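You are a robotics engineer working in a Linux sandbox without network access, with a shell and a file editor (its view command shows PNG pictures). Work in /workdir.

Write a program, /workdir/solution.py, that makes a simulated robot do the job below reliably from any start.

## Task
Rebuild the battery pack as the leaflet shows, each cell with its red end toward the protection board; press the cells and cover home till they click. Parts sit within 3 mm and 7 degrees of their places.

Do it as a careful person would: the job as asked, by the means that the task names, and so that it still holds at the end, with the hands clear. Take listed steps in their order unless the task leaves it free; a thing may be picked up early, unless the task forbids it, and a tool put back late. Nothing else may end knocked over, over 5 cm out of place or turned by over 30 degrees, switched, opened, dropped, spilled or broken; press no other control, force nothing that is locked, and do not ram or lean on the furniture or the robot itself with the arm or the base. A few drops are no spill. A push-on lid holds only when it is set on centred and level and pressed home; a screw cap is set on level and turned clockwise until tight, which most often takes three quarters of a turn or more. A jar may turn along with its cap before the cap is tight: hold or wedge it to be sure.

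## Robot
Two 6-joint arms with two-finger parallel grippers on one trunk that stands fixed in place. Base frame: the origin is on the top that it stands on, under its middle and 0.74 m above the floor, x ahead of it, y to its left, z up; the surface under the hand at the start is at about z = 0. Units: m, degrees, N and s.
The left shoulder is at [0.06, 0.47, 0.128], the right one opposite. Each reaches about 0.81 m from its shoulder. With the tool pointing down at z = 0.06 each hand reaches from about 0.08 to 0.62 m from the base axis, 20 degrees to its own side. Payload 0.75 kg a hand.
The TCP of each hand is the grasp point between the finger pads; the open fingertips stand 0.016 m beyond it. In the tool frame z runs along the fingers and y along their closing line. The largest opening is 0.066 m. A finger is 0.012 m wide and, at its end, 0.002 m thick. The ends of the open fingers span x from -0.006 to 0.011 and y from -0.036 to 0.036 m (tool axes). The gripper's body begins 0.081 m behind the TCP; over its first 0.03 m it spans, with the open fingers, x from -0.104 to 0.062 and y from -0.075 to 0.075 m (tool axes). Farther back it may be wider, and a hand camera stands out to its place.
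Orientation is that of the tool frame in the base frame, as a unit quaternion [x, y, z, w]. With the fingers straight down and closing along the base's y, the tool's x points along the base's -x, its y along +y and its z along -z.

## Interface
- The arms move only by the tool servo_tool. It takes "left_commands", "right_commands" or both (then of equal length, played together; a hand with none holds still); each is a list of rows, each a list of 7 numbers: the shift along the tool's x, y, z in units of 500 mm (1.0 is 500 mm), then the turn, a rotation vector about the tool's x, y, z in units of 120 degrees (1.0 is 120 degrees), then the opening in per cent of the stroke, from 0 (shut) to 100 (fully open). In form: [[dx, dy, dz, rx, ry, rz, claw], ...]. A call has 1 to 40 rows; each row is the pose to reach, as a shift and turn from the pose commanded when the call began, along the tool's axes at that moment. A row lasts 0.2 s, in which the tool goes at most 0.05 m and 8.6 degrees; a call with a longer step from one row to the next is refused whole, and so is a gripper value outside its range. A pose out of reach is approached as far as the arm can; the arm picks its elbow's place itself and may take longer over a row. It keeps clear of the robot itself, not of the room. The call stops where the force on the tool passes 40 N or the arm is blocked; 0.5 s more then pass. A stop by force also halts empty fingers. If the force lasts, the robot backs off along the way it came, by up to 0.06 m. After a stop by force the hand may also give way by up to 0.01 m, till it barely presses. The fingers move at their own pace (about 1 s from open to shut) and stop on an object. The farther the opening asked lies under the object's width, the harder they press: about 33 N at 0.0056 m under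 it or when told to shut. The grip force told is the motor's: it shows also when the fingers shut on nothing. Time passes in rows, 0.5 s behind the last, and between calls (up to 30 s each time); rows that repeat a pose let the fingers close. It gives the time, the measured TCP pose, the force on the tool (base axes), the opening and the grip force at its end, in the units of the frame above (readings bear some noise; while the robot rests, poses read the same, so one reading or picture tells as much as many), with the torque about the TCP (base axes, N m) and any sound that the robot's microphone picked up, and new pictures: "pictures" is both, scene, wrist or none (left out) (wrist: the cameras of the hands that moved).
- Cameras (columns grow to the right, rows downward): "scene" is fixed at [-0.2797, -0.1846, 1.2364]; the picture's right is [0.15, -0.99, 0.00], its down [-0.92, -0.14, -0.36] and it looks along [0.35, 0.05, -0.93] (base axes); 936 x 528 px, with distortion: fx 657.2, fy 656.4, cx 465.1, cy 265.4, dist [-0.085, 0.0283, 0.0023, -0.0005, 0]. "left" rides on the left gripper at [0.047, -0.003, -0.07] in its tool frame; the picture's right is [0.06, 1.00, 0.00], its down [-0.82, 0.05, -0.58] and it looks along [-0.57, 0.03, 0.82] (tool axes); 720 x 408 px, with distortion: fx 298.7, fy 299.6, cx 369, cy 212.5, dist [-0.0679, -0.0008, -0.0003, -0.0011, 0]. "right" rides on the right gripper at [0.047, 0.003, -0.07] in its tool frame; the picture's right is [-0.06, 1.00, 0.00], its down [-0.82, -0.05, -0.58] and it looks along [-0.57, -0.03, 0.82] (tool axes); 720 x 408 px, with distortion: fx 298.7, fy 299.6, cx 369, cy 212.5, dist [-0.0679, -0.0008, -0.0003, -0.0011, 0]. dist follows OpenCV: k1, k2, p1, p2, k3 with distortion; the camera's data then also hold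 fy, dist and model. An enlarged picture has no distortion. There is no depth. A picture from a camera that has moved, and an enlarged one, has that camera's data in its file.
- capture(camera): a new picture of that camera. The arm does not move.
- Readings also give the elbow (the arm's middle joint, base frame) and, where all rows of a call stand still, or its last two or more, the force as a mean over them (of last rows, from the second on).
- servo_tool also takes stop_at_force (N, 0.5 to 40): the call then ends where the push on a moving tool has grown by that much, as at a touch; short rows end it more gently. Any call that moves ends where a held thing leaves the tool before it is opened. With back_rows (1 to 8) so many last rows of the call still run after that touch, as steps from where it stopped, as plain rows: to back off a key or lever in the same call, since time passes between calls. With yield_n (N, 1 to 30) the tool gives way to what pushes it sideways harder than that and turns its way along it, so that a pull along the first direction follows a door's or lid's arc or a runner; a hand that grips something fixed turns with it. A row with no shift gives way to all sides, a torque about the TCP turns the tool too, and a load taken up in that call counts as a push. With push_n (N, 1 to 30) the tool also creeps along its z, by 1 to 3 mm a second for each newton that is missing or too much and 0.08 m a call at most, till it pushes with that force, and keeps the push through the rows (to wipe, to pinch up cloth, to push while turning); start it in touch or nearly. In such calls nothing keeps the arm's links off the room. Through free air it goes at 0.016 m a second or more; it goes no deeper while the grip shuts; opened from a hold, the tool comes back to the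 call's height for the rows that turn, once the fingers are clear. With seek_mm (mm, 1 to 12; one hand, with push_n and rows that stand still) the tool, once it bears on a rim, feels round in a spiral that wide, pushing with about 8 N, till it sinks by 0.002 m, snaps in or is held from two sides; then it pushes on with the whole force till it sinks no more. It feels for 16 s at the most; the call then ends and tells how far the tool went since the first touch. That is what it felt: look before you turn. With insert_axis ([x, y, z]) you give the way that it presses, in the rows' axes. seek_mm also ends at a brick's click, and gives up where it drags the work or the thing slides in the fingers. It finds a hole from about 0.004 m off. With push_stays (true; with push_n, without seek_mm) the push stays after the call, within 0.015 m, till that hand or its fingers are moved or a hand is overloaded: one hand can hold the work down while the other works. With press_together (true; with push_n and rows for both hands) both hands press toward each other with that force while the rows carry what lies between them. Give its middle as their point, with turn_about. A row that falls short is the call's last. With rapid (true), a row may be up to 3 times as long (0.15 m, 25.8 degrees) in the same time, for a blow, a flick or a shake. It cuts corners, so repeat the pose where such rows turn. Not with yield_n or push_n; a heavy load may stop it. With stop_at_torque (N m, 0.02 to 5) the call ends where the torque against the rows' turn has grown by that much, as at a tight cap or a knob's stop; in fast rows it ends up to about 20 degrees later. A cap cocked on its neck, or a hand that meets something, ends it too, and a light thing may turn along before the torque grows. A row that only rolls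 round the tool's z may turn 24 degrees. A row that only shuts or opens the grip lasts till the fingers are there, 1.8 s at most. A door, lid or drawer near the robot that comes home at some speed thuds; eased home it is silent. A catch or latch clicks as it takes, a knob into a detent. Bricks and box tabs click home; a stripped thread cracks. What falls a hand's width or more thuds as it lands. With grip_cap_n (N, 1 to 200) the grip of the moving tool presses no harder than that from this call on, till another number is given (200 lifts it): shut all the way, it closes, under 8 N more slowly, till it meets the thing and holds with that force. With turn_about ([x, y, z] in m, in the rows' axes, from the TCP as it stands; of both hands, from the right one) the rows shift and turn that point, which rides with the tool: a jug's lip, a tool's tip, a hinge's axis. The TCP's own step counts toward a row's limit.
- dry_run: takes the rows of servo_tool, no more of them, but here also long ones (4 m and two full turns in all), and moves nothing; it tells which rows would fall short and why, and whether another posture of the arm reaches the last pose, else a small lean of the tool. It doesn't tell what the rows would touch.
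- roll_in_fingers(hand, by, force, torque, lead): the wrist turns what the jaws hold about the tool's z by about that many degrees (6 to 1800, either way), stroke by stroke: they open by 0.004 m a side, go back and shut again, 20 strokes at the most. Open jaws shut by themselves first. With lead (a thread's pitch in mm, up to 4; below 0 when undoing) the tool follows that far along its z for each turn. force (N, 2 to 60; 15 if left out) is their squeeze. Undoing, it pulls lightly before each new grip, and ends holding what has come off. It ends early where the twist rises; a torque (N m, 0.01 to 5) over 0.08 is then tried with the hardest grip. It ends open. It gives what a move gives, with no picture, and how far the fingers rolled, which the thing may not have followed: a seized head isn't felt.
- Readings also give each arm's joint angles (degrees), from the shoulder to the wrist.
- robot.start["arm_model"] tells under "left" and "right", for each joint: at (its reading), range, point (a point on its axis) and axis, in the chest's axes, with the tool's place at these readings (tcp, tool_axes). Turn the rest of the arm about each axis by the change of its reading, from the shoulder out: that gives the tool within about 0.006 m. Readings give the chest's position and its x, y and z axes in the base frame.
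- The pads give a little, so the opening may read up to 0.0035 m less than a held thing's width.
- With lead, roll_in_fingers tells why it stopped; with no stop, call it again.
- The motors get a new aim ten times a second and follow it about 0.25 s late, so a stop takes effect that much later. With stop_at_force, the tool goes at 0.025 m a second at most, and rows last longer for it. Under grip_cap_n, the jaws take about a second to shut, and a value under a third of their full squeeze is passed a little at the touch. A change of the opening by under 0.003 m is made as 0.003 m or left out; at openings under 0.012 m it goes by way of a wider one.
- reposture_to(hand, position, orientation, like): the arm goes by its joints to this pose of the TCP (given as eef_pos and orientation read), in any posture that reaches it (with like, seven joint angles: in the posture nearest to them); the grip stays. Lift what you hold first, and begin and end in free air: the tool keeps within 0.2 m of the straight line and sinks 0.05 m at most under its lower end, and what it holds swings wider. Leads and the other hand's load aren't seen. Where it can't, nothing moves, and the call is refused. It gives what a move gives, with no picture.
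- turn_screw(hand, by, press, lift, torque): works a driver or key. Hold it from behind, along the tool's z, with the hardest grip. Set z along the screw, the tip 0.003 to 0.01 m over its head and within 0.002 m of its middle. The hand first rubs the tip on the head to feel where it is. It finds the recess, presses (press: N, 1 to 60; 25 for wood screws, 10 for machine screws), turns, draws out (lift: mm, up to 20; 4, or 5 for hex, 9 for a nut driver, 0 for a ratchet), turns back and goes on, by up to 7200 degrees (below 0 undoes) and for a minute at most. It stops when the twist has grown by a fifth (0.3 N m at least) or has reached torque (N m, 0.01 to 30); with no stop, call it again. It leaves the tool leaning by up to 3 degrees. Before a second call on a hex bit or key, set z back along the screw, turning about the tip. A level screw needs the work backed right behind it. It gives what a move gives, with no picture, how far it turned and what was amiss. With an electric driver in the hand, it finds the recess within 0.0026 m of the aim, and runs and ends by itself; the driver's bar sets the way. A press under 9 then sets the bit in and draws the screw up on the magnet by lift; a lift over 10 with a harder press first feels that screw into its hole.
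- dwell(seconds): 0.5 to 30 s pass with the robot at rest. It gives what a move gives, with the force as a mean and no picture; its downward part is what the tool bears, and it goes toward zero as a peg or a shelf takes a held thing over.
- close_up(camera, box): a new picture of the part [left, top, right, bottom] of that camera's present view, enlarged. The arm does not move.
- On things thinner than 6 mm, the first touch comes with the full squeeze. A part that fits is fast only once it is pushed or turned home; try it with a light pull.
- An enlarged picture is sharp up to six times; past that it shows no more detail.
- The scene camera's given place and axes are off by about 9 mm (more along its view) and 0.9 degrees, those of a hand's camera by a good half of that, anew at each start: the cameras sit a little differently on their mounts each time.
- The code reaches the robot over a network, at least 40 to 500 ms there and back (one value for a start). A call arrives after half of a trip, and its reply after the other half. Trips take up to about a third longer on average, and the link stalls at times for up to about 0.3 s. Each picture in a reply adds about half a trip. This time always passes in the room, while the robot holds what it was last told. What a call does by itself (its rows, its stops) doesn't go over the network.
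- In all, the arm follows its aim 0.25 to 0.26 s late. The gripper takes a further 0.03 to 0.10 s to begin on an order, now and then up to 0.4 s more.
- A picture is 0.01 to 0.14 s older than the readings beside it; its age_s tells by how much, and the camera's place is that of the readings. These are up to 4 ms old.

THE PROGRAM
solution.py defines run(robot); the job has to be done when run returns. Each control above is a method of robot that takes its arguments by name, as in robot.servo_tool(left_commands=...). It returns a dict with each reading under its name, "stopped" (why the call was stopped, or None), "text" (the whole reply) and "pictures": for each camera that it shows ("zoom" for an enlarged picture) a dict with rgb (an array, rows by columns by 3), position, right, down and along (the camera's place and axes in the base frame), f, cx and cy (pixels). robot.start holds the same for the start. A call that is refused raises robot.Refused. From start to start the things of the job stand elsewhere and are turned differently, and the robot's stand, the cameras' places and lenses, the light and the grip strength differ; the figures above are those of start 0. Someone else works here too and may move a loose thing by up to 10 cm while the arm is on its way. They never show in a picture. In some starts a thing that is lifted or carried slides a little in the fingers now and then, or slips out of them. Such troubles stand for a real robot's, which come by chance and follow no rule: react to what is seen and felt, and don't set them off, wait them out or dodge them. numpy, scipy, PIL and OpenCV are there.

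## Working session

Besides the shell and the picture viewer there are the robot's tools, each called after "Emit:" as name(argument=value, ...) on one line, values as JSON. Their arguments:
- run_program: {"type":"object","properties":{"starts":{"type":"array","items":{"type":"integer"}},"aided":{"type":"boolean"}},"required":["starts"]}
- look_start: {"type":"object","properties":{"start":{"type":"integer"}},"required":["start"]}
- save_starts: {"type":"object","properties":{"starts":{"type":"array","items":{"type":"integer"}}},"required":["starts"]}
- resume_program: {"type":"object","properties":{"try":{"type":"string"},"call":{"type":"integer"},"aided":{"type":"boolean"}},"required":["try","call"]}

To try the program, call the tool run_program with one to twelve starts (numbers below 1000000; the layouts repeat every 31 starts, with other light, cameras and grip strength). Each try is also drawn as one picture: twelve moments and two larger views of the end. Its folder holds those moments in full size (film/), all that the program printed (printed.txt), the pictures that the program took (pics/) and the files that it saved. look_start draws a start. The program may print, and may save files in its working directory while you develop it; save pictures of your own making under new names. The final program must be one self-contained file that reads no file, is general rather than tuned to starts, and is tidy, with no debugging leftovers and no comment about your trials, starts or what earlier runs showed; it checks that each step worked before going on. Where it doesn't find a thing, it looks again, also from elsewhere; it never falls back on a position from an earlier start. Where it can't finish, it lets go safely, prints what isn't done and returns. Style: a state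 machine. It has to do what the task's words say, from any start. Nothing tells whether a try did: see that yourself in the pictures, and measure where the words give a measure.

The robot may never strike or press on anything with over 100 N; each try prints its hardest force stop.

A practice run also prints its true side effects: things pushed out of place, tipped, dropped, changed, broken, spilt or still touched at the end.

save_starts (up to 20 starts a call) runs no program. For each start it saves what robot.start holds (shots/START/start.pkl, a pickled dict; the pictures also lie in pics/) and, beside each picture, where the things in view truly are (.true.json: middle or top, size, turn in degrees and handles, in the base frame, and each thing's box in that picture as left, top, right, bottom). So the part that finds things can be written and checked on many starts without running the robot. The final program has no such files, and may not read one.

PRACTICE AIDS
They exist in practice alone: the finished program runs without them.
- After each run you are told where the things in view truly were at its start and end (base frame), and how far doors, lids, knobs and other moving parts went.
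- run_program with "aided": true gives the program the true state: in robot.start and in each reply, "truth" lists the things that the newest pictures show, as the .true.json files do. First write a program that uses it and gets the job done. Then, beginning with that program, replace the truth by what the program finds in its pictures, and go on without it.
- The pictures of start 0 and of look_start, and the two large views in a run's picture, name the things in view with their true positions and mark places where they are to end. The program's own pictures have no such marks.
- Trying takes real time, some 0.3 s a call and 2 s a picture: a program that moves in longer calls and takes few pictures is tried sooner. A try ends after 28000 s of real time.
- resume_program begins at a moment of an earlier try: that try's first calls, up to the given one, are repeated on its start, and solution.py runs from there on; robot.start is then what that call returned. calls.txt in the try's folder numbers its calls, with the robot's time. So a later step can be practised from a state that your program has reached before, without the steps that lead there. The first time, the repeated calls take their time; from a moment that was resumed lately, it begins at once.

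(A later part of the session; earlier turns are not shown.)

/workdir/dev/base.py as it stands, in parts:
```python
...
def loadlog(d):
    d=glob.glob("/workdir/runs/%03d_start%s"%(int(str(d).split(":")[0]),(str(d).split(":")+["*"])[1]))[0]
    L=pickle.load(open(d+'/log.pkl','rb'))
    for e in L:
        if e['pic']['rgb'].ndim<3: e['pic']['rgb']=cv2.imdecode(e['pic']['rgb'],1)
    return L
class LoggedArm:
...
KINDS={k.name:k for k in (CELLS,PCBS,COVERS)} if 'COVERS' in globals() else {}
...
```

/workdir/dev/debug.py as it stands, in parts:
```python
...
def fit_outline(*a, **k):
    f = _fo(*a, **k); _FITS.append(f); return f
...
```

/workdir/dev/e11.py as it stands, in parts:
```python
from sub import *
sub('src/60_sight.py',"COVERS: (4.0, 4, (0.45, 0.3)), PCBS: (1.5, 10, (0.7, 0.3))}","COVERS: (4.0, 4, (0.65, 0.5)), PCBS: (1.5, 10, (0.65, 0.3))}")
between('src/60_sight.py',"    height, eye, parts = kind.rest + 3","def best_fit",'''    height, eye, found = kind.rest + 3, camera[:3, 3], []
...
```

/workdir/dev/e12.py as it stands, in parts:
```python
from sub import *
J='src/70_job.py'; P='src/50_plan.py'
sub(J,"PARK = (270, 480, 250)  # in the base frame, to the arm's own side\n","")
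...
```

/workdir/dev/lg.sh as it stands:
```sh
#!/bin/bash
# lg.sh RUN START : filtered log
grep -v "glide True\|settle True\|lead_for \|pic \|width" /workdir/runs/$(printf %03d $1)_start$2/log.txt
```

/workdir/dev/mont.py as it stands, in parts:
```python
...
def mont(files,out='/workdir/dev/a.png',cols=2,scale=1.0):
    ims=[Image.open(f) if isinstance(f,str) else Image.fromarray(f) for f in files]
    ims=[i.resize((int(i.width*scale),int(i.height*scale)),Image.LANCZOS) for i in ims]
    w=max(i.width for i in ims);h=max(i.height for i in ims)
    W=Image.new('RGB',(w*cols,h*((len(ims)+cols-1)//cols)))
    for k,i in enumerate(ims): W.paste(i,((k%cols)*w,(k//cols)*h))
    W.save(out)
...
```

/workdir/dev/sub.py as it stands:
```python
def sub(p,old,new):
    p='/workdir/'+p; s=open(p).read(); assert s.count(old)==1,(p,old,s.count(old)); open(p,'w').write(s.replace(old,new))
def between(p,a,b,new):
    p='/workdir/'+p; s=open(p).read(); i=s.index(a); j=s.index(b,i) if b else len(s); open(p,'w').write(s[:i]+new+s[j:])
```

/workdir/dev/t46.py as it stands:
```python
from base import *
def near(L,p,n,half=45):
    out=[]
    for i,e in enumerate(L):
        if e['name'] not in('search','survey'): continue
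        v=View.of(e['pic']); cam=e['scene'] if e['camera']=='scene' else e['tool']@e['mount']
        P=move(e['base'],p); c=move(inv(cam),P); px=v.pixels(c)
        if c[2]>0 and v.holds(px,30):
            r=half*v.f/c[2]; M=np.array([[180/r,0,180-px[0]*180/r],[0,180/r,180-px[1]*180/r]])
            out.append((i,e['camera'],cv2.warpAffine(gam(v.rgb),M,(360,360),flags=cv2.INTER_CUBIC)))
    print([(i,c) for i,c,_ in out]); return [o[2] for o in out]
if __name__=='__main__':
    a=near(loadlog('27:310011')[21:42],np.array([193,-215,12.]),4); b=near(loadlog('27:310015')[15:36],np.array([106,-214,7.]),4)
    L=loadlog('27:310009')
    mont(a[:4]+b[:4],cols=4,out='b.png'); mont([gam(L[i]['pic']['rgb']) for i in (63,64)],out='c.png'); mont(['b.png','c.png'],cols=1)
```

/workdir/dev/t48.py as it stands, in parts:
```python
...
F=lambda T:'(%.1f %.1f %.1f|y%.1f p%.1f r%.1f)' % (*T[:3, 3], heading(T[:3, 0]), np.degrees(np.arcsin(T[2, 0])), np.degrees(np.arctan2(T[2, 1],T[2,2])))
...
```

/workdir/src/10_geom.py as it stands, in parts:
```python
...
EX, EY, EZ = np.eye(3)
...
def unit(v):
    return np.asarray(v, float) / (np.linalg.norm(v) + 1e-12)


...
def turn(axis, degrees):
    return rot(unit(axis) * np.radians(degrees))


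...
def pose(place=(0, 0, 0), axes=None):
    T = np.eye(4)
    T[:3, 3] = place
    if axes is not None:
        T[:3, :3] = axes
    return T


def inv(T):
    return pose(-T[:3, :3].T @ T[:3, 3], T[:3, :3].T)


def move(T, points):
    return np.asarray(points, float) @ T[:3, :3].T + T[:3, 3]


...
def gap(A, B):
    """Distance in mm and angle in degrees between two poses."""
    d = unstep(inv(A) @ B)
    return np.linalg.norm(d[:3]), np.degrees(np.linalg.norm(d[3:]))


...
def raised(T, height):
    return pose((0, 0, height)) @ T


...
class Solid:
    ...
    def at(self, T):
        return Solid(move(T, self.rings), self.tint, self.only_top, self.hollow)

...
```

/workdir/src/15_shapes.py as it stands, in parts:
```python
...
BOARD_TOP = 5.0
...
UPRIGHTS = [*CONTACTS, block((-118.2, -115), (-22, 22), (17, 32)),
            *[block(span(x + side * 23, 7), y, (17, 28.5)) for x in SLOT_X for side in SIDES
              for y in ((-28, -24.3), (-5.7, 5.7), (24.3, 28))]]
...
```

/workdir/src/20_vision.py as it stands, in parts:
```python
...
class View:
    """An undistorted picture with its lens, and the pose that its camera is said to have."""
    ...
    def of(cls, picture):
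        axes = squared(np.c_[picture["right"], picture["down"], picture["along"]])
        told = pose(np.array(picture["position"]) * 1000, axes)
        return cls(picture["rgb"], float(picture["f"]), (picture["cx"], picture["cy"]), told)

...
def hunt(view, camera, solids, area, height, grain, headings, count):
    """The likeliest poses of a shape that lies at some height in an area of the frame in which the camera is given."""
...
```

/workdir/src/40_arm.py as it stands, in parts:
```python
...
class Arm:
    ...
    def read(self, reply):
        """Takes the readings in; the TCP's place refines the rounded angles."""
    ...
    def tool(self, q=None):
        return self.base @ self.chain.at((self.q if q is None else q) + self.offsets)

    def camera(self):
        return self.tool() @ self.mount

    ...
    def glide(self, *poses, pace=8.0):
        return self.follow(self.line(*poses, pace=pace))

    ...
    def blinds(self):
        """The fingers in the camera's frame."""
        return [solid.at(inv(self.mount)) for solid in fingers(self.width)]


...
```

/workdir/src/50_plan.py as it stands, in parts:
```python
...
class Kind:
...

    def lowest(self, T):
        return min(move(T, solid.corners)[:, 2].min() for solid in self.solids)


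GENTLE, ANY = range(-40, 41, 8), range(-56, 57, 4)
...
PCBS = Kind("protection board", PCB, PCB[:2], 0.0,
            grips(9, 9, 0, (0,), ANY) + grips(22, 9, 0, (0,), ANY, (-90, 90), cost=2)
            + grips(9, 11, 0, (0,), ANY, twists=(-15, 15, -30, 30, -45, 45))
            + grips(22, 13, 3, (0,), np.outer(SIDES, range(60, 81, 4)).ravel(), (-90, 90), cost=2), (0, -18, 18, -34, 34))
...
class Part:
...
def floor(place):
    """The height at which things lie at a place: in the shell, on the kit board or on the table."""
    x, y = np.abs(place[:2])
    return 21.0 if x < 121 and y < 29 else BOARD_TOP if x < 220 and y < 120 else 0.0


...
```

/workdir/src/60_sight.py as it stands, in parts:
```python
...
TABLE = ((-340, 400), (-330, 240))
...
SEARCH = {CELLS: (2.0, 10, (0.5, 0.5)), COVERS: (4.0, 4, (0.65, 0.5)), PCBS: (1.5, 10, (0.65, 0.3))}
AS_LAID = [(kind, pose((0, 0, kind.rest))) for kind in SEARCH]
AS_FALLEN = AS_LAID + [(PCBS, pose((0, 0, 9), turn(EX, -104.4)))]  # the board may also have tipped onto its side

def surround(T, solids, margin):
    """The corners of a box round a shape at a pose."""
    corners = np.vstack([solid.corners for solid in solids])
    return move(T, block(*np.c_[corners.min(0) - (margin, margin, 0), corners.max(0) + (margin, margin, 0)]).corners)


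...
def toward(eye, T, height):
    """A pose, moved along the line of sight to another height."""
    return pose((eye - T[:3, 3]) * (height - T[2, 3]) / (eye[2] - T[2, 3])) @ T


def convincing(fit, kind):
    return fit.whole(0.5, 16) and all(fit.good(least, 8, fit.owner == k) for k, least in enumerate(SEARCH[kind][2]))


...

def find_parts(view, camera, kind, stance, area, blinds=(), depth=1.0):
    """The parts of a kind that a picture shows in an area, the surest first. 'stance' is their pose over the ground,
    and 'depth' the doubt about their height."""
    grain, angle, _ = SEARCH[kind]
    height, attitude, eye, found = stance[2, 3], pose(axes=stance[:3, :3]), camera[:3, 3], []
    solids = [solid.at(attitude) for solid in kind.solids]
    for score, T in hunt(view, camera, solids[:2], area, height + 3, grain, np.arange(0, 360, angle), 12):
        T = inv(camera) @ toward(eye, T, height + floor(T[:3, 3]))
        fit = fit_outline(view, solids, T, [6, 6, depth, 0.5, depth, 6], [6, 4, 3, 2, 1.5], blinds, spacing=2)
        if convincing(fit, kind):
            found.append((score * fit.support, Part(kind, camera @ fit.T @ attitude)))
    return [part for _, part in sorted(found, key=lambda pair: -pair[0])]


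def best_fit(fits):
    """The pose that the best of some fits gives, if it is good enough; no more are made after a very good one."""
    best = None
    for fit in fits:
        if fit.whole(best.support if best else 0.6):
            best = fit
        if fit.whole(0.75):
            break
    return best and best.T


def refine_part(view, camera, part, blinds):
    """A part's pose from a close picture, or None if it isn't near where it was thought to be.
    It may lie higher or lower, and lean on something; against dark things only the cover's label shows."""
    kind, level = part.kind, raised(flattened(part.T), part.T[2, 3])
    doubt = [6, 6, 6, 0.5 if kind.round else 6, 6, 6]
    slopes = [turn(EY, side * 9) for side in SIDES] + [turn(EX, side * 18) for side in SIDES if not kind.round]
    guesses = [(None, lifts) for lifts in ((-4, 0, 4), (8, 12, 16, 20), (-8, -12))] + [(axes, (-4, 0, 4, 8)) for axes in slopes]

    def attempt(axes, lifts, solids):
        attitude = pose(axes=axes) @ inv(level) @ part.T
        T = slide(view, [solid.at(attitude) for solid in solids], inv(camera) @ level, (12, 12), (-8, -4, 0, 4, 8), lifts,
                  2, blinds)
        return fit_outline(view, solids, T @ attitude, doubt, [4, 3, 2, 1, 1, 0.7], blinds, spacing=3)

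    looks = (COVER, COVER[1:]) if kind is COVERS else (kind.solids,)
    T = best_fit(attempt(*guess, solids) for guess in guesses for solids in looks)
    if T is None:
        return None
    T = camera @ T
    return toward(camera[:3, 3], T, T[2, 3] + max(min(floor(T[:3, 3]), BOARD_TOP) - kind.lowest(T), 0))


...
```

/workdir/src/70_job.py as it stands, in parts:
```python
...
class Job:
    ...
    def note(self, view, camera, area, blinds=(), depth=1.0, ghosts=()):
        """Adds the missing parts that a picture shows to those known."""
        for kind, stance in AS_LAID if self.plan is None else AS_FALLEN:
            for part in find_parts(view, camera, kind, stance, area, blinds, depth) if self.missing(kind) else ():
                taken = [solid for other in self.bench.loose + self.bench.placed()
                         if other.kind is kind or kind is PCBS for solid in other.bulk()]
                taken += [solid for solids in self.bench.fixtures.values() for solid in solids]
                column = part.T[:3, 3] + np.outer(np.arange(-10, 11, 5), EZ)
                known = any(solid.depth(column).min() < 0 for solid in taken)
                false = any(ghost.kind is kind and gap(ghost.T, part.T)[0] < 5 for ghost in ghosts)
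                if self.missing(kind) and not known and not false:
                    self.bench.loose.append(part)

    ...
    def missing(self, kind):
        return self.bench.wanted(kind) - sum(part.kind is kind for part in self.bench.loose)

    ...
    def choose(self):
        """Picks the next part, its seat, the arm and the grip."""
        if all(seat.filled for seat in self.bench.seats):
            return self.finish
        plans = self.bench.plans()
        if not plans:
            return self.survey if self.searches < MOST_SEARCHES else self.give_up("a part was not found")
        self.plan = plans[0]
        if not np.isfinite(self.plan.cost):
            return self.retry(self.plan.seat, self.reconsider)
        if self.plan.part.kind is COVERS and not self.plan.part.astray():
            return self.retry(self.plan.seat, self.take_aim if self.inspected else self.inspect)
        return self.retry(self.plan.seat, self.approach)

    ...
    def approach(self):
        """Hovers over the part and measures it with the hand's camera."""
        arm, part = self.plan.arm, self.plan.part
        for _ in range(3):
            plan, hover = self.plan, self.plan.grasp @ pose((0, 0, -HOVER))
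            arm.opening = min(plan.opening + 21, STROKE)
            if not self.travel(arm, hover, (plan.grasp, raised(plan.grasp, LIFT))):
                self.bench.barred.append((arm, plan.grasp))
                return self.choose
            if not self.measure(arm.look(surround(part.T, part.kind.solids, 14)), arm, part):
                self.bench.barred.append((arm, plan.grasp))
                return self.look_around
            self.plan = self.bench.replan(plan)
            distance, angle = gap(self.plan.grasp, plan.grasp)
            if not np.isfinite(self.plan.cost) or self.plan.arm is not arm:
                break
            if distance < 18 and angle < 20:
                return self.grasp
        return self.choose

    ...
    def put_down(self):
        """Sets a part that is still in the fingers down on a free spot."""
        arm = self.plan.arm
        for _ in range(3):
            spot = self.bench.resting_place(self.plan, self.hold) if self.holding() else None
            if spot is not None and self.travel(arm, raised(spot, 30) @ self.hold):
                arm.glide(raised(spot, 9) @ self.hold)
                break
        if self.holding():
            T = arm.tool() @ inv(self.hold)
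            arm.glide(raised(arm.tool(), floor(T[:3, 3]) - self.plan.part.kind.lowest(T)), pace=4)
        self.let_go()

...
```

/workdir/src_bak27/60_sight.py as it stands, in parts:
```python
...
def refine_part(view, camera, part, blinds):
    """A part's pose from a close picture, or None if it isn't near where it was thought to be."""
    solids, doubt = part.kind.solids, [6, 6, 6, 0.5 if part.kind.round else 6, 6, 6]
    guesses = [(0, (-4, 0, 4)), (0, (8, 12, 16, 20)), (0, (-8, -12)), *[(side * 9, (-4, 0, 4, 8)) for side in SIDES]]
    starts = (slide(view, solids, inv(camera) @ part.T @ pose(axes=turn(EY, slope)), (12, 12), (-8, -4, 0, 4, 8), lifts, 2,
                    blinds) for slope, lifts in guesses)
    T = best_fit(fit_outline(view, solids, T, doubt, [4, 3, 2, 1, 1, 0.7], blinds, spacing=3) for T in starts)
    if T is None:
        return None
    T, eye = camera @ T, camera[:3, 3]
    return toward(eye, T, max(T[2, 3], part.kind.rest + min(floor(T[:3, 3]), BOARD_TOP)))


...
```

```bash
cd /workdir/dev; cat > e1.py <<'E'
from sub import *
p='src/60_sight.py'
sub(p,'''    T = camera @ T
    return toward(camera[:3, 3], T, T[2, 3] + max(min(floor(T[:3, 3]), BOARD_TOP) - kind.lowest(T), 0))
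''','''    T, eye = camera @ T, camera[:3, 3]
    return toward(eye, T, max(T[2, 3], kind.rest + min(floor(T[:3, 3]), BOARD_TOP)))
''')
p='src/50_plan.py'
sub(p,'''
    def lowest(self, T):
        return min(move(T, solid.corners)[:, 2].min() for solid in self.solids)
''','')
p='src/70_job.py'
sub(p,'''            T = arm.tool() @ inv(self.hold)
            arm.glide(raised(arm.tool(), floor(T[:3, 3]) - self.plan.part.kind.lowest(T)), pace=4)
''','''            points = move(arm.tool() @ inv(self.hold), self.plan.part.kind.points)
            arm.glide(raised(arm.tool(), floor(points.mean(0)) - points[:, 2].min()), pace=4)
''')
E
python e1.py; cat > t49.py <<'E'
from t48 import *
old={}; exec(''.join(open(f).read() for f in sorted(glob.glob('/workdir/src_bak27/*.py'))),old)
n=0; D=[]; fp=0; m=0
for d in sorted(glob.glob('/workdir/runs/0*/log.pkl'))[int(sys.argv[1])::2]:
    tag=d.split('/')[-2].replace('_start',':')
    if int(tag[:3])<16: continue
    for i,e in enumerate(loadlog(tag)):
        v=View.of(e['pic'])
        if e['name']=='approach':
            arm=LoggedArm(e); cam=arm.camera(); name,P=e['part']
            others=[s.at(inv(cam)@T) for k,T in e['placed']+[x for x in e['loose'] if np.abs(x[1]-P).max()>1e-6] for s in KINDS[k].bulk]+[s.at(inv(cam)) for s in UPRIGHTS]
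            a=refine_part(v,cam,Part(KINDS[name],P),arm.blinds()+others)
            ok={k.name:k for k in (old['CELLS'],old['PCBS'],old['COVERS'])}[name]
            b=old['refine_part'](v,cam,old['Part'](ok,P),arm.blinds()+others); n+=1
            if (a is None)!=(b is None) or (a is not None and gap(a,b)[0]>0.8): print(tag,i,name,F(P),a is not None and F(a),b is not None and F(b))
        if e['name'] in('survey','search','look_around') and tag not in('027:310011','027:310015'):
            if e['camera']=='scene': r=find_parts(v,e['scene'],*AS_FALLEN[-1],TABLE)
            else:
                arm=LoggedArm(e); cam=arm.camera(); ray=cam[:3,:3]@unit((0,-.3,1)); x,y,_=cam[:3,3]+(cam[2,3]-10)/-ray[2]*ray
                r=find_parts(v,cam,*AS_FALLEN[-1],((x-180,x+180),(y-180,y+180)),arm.blinds(),4.)
            m+=1
            if r: fp+=1; print('  FP',tag,i,e['name'],[F(p.T) for p in r])
print(n,m,fp)
E
(python t49.py 0 > o0.txt &  python t49.py 1 > o1.txt; wait); cat o0.txt o1.txt
```

```text
018:76 24 cell (29.0 -82.4 14.1|y162.2 p-0.0 r0.0) (24.0 -81.5 14.1|y165.7 p-3.9 r-0.0) (27.7 -82.4 15.4|y165.5 p2.4 r0.0)
026:310012 34 cell (-50.6 -73.5 15.4|y177.2 p0.1 r0.0) (-45.3 -65.1 16.1|y154.3 p-2.3 r-0.3) (-45.9 -65.5 16.7|y154.9 p-1.7 r-0.3)
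189 141 0
016:3 31 cell (187.0 -15.0 13.4|y12.5 p1.3 r0.0) (188.2 -15.4 14.1|y13.1 p-0.0 r-0.0) (189.4 -15.1 14.1|y12.8 p-2.2 r-0.0)
  FP 016:7 2 survey ['(269.2 5.5 9.0|y-90.0 p-0.0 r-104.4)']
  FP 017:60 32 search ['(211.0 -220.9 9.3|y115.6 p-1.1 r-104.5)']
  FP 017:60 42 search ['(211.6 -220.9 9.7|y115.7 p-1.3 r-104.5)']
  FP 017:60 52 search ['(211.1 -220.9 9.3|y115.9 p-1.3 r-104.5)']
  FP 017:60 62 search ['(211.4 -221.3 9.6|y115.8 p-1.3 r-104.5)']
  FP 017:60 72 search ['(211.2 -220.9 9.6|y115.6 p-1.1 r-104.5)']
  FP 017:60 92 search ['(211.1 -221.0 9.4|y115.7 p-1.2 r-104.5)']
  FP 017:60 112 search ['(211.8 -221.3 9.3|y113.7 p0.3 r-104.5)']
  FP 017:60 122 search ['(211.5 -221.2 9.1|y115.5 p-1.0 r-104.5)']
  FP 024:50026 17 search ['(31.8 -193.9 9.6|y-49.2 p-0.3 r-104.3)']
024:50026 26 cell (-179.9 3.6 13.2|y179.3 p-1.2 r0.0) (-182.0 0.8 14.4|y-179.5 p-3.6 r0.0) (-180.3 0.9 15.2|y-179.8 p-0.9 r0.0)
  FP 024:91 2 survey ['(178.8 -134.2 9.0|y-79.9 p-0.0 r-104.4)']
027:310009 64 cover (10.6 54.7 12.1|y0.2 p0.1 r-15.4) (8.6 54.0 11.7|y0.3 p0.2 r-15.5) False
027:310009 68 cover (10.4 54.6 12.2|y0.1 p0.1 r-15.3) (8.7 54.0 11.8|y0.2 p0.2 r-15.5) False
027:310009 72 cover (10.5 54.6 12.0|y0.1 p0.1 r-15.3) (8.8 54.1 12.0|y0.2 p0.2 r-15.3) (9.2 61.0 30.4|y0.2 p0.7 r2.3)
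027:310009 73 cover (9.2 61.0 30.5|y0.2 p0.8 r2.3) (8.7 54.8 11.0|y0.2 p-0.0 r-14.5) False
027:310009 77 cover (10.2 54.5 12.1|y0.2 p0.1 r-15.3) (8.9 54.2 11.7|y0.2 p0.2 r-15.5) False
027:310009 81 cover (10.4 54.7 11.8|y0.2 p0.1 r-15.3) (8.5 54.1 12.0|y0.2 p0.1 r-15.5) (8.7 60.9 30.6|y0.2 p1.0 r2.3)
027:310009 82 cover (8.7 60.9 30.5|y0.2 p0.7 r2.3) (8.6 54.7 11.3|y0.3 p-0.0 r-14.5) False
  FP 027:310014 15 survey ['(171.4 -29.0 14.0|y-49.9 p-0.0 r-104.4)']
  FP 027:310014 18 survey ['(166.5 -26.9 14.0|y-52.3 p-0.1 r-104.4)']
  FP 027:310014 21 survey ['(164.3 -26.6 14.0|y-48.5 p0.0 r-104.4)']
233 236 14
```

```bash
cd /workdir/dev; cat > t50.py <<'E'
from t46 import *
ims=[]
for d,i,P in (('17:60',32,(211,-221,9)),('24:50026',17,(32,-194,9)),('16:7',2,(269,5,9)),('27:310014',15,(171,-29,14))):
    L=loadlog(d); e=L[i]; ims+=near([e],move(inv(e['base']),P),1)
mont(ims,cols=4)
E
python t50.py; cat ../runs/017_start60/printed.txt | cut -c1-300; ./lg.sh 17 60 | grep "loose" | head -3 | cut -c1-420
```

```text
[(0, 'right')]
[]
[(0, 'scene')]
[(0, 'scene')]
Stopped because the protection board took too many tries. Not done: protection board, cell 1 of the far row, cell 2 of the far row, cell 3 of the far row, cell 1 of the near row, cell 2 of the near row, cell 3 of the near row, cover.
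be su ca ca se ch lo ch lo ch re su se ch re su se ch re su se ch re su se ch re su se ch re su se ch re su se ch re su se ch re su se ch re su se ch fi  126 pics 465 calls
   loose ce(-190.0 109.1 13.9|y0.5 p-0.1 r0.0) ce(-148.9 -81.8 14.0|y-0.2 p-0.1 r-0.0) ce(-49.2 -81.8 14.0|y-179.9 p-0.1 r0.0) ce(150.2 -81.7 14.0|y179.9 p-0.1 r0.0) co(18.7 88.4 4.7|y-0.5 p0.7 r-0.1)
   loose ce(-190.0 109.1 13.9|y0.5 p-0.1 r0.0) ce(-148.9 -81.8 14.0|y-0.2 p-0.1 r-0.0) ce(-49.2 -81.8 14.0|y-179.9 p-0.1 r0.0) ce(150.2 -81.7 14.0|y179.9 p-0.1 r0.0) co(18.7 88.4 4.7|y-0.5 p0.7 r-0.1) pr(184.1 -132.5 0.7|y-81.4 p-1.6 r-0.0) ce(6.5 -187.8 8.8|y-151.5 p-1.3 r0.0) ce(-179.9 0.9 11.8|y-179.8 p-0.1 r0.0)
   loose ce(-190.0 109.1 13.9|y0.5 p-0.1 r0.0) ce(-148.9 -81.8 14.0|y-0.2 p-0.1 r-0.0) ce(-49.2 -81.8 14.0|y-179.9 p-0.1 r0.0) ce(150.2 -81.7 14.0|y179.9 p-0.1 r0.0) co(18.7 88.4 4.7|y-0.5 p0.7 r-0.1) ce(6.5 -187.8 8.8|y-151.5 p-1.3 r0.0) ce(-179.9 0.9 11.8|y-179.8 p-0.1 r0.0) pr(182.6 -135.7 1.3|y-79.9 p-4.3 r0.1)
```

View /workdir/dev/a.png

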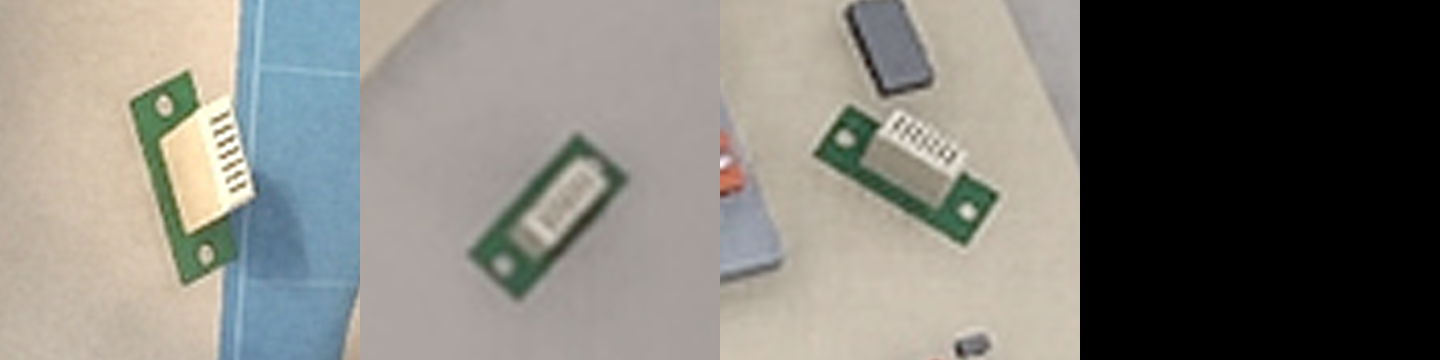

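```bash
cd /workdir/dev; cat > e1.py <<'E'
from sub import *
p='src/60_sight.py'
between(p,"AS_LAID = ","\n\ndef surround","ON_SIDE = pose((0, 0, 9), turn(EX, -104.4))  # how the protection board may lie after a fall\n")
between(p,'def find_parts','def best_fit','''def find_parts(view, camera, kind, area, blinds=(), depth=1.0, fallen=False):
    """The parts of a kind that a picture shows in an area, the surest first; 'depth' is the doubt about their height."""
    grain, angle, _ = SEARCH[kind]
    eye, found = camera[:3, 3], []
    for stance in [pose((0, 0, kind.rest))] + [ON_SIDE] * (fallen and kind is PCBS):
        height, attitude = stance[2, 3], pose(axes=stance[:3, :3])
        solids = [solid.at(attitude) for solid in kind.solids]
        for score, T in hunt(view, camera, solids[:2], area, height + 3, grain, np.arange(0, 360, angle), 12):
            T = inv(camera) @ toward(eye, T, height + floor(T[:3, 3]))
            fit = fit_outline(view, solids, T, [6, 6, depth, 0.5, depth, 6], [6, 4, 3, 2, 1.5], blinds, spacing=2)
            if convincing(fit, kind):
                found.append((score * fit.support ** 3, Part(kind, camera @ fit.T @ attitude)))
    return [part for _, part in sorted(found, key=lambda pair: -pair[0])]


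''')
p='src/70_job.py'
sub(p,'''        for kind, stance in AS_LAID if self.plan is None else AS_FALLEN:
            for part in find_parts(view, camera, kind, stance, area, blinds, depth) if self.missing(kind) else ():''','''        for kind in filter(self.missing, SEARCH):
            for part in find_parts(view, camera, kind, area, blinds, depth, fallen=self.plan is not None):''')
E
python e1.py; cat > t51.py <<'E'
from t48 import *
for d,I in (('17:60',(32,42,112)),('24:50026',(17,)),('16:7',(2,)),('24:91',(2,)),('27:310014',(15,18,21)),('27:310011',(15,17,18,21,28,32)),('27:310015',(15,17,19,27,29))):
    L=loadlog(d)
    for i in I:
            e=L[i]; v=View.of(e['pic'])
            if e['camera']=='scene': r=find_parts(v,e['scene'],PCBS,TABLE,fallen=True)
            else:
                arm=LoggedArm(e); cam=arm.camera(); ray=cam[:3,:3]@unit((0,-.3,1)); x,y,_=cam[:3,3]+(cam[2,3]-10)/-ray[2]*ray
                r=find_parts(v,cam,PCBS,((x-180,x+180),(y-180,y+180)),arm.blinds(),4.,True)
            print(d,i,e['name'],[F(p.T) for p in r])
E
python t51.py; cat t38.py | head -30
```

```text
17:60 32 search ['(203.7 -223.8 -1.3|y113.6 p1.0 r-0.1)', '(211.0 -220.9 9.3|y115.6 p-1.1 r-104.5)']
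17:60 42 search ['(204.0 -223.8 -1.5|y113.6 p1.0 r-0.1)', '(211.6 -220.9 9.7|y115.7 p-1.3 r-104.5)']
17:60 112 search ['(204.5 -223.9 -1.2|y113.7 p0.9 r-0.1)', '(211.8 -221.3 9.3|y113.7 p0.3 r-104.5)']
24:50026 17 search ['(237.9 -48.1 -0.3|y-112.5 p-0.1 r-0.0)', '(44.9 -81.3 6.9|y-0.3 p0.0 r0.0)', '(31.8 -193.9 9.6|y-49.2 p-0.3 r-104.3)']
16:7 2 survey ['(276.7 2.2 -0.0|y-89.0 p0.0 r-0.0)', '(269.2 5.5 9.0|y-90.0 p-0.0 r-104.4)']
24:91 2 survey ['(185.4 -132.4 -0.0|y97.5 p0.1 r0.0)', '(178.8 -134.2 9.0|y-79.9 p-0.0 r-104.4)']
27:310014 15 survey ['(176.5 -24.6 5.0|y129.2 p0.0 r0.0)', '(171.4 -29.0 14.0|y-49.9 p-0.0 r-104.4)', '(-180.1 100.3 5.0|y88.1 p-0.1 r-0.0)']
27:310014 18 survey ['(171.5 -22.8 5.0|y126.2 p0.1 r0.0)', '(166.5 -26.9 14.0|y-52.3 p-0.1 r-104.4)', '(-179.8 100.3 5.0|y88.4 p-0.1 r-0.0)']
27:310014 21 survey ['(169.2 -22.2 5.0|y131.6 p-0.0 r0.0)', '(164.3 -26.6 14.0|y-48.5 p0.0 r-104.4)', '(-180.0 100.2 5.0|y87.9 p-0.1 r-0.0)']
27:310011 15 survey ['(231.9 -10.7 -0.0|y17.8 p-0.1 r0.0)']
27:310011 17 look_around []
27:310011 18 survey ['(254.8 -96.1 -0.0|y147.2 p0.0 r0.0)']
27:310011 21 survey ['(155.3 -39.2 14.0|y-91.2 p0.0 r-104.4)']
27:310011 28 search ['(154.4 -38.6 13.3|y-91.2 p0.2 r-104.4)']
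27:310011 32 search ['(155.5 -39.4 13.0|y-90.7 p-0.4 r-104.3)']
27:310015 15 survey ['(255.8 -80.6 9.0|y-68.2 p-0.0 r-104.4)', '(-19.1 -122.1 0.0|y98.7 p-0.0 r0.0)', '(-95.7 -132.5 -0.0|y-2.4 p-0.0 r0.0)', '(-172.4 -82.3 5.0|y-38.8 p-0.0 r-0.0)']
27:310015 17 search ['(256.7 -80.2 6.6|y-68.5 p-0.3 r-104.3)']
27:310015 19 search ['(254.3 -77.9 8.3|y-67.9 p0.0 r-104.4)']
27:310015 27 search ['(255.0 -79.8 8.4|y-67.8 p-0.2 r-104.4)']
27:310015 29 search ['(255.7 -79.2 6.1|y-67.6 p0.1 r-104.4)']
from base import *
from lay import layout
import os
def test(r):
    L=loadlog(r); e=[x for x in L if x['name']=='survey'][1]; view=View.of(e['pic']); camera=e['scene']
    l=layout(int(r.split(':')[1])%31); tr={CELLS:l['cells'],PCBS:[l['board']] if 'board' in l else [],COVERS:[l['cover']]}
    out=[]
    for kind in (CELLS,PCBS,COVERS):
        grain,angle,_=SEARCH[kind]; height,eye=kind.rest+3,camera[:3,3]
        for s,T in hunt(view,camera,kind.solids[:2],TABLE,height,grain,np.arange(0,360,angle),12):
            T=toward(eye,T,kind.rest+floor(T[:3,3]))
            fit=fit_outline(view,kind.solids,inv(camera)@T,[6,6,1,0.5,1,6],[6,4,3,2,1.5],(),spacing=2)
            T=camera@fit.T; real=any(np.hypot(*(T-t)[:2,3])<10 for t in tr[kind])
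            out.append((r,kind.name[:2],s,real,T[:2,3],convincing(fit,kind),fit.support,[fit.found[fit.owner==k].mean() if (fit.owner==k).any() else 0 for k in (0,1)],fit.found[fit.ends].mean() if fit.ends.any() else 0))
    return out
if __name__=='__main__':
    from multiprocessing import Pool
    runs=['%d:%s'%(int(d[:3]),d[9:]) for d in sorted(os.listdir('../runs')) if int(d[:3])>=int(sys.argv[1]) and os.path.exists('../runs/'+d+'/log.pkl')]
    with Pool(2) as P: R=sum(P.map(test,runs),[])
    pickle.dump(R,open('t38.pkl','wb'))
    for n in ('ce','pr','co'):
        print(n,'true, worst'); 
        for x in sorted([x for x in R if x[1]==n and x[3]],key=lambda x:x[6])[:7]: print('  ',x[0],'%.2f'%x[2],x[4],x[5],'%.2f'%x[6],np.array(x[7]),'%.2f'%x[8])
        print(n,'false, best')
        for x in sorted([x for x in R if x[1]==n and not x[3]],key=lambda x:(-int(x[5]),-x[6]))[:7]: print('  ',x[0],'%.2f'%x[2],x[4],x[5],'%.2f'%x[6],np.array(x[7]),'%.2f'%x[8])
```

```bash
cd /workdir; ls; ls dev src; wc -l src/*; cat dev/build.sh; cat dev/drop.py
```

```text
dev
pics
runs
shots
solution.py
src
src_bak27
start0
dev:
P0.pkl
P1.pkl
P2.pkl
a.png
b.png
ba.py
base.py
build.sh
c.png
cal.pkl
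cams.pkl
debug.py
drop.py
e1.py
e10.py
e11.py
e12.py
e2.py
e3.py
e4.py
e5.py
e6.py
e7.py
e8.py
e9.py
exp2.py
exp3.py
exp4.py
exp5.py
exp6.py
explib.py
fing.py
geo1.py
geo2.py
geo3.py
geo4.py
geo5.py
lay.py
laystat.py
lg.sh
m0.png
m12.png
m18.png
m24.png
m30.png
m6.png
mc1.py
mont.py
o0.txt
o1.txt
old_kin.py
plan1.py
plan2.py
probe1.py
show.py
sub.py
t1.py
t10.py
t11.py
t12.py
t13.py
t14.py
t15.py
t16.py
t17.py
t18.py
t19.py
t2.py
t20.py
t21.py
t22.py
t23.py
t24.py
t25.py
t26.py
t27.py
t28.py
t29.py
t3.py
t30.py
t31.py
t32.py
t33.py
t34.py
t35.py
t36.py
t37.py
t38.pkl
t38.py
t39.py
t3b.py
t4.py
t40.py
t41.py
t42.py
t43.py
t44.py
t45.py
t46.py
t47.py
t48.py
t49.py
t5.py
t50.py
t51.py
t6.py
t7.py
t8.py
t9.py
tm.py
xlib.py
xlib2.py

src:
00_head.py
10_geom.py
15_shapes.py
20_vision.py
30_kin.py
40_arm.py
50_plan.py
60_sight.py
70_job.py
    7 src/00_head.py
  150 src/10_geom.py
   85 src/15_shapes.py
  247 src/20_vision.py
   74 src/30_kin.py
  217 src/40_arm.py
  313 src/50_plan.py
  129 src/60_sight.py
  477 src/70_job.py
 1699 total
#!/bin/bash
# build.sh [final | EXTRA python line]
cd /workdir
if [ "$1" = final ]; then cat src/*.py > solution.py; else (cat src/*.py dev/debug.py; echo "$1") > solution.py; fi
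python -c "import ast;ast.parse(open('/workdir/solution.py').read())" && python -m pyflakes solution.py 2>/dev/null | head
_DROPPED = {}; _RNG = np.random.default_rng(); _st = _Robot.servo_tool
def _st2(s, **k):
    j = _J[0]
    if _STATE[0] == 'carry' and j.hold is not None and j.holding():
        kind = j.plan.part.kind; key = list(k)[0]; rows = k[key]
        if len(rows) > 6 and _DROPPED.get(kind.name, 0) < DROPS[kind.name][0] and _RNG.random() < DROPS[kind.name][1]:
            _DROPPED[kind.name] = _DROPPED.get(kind.name, 0) + 1; n = _RNG.integers(0, len(rows) - 3)
            k = {key: [r[:6] + [min(100, (j.plan.width + 4) / 0.66) if i >= n else r[6]] for i, r in enumerate(rows)]}
            _p('   DROP', kind.name, n, len(rows))
    return _st(s, **k)
_Robot.servo_tool = _st2
```

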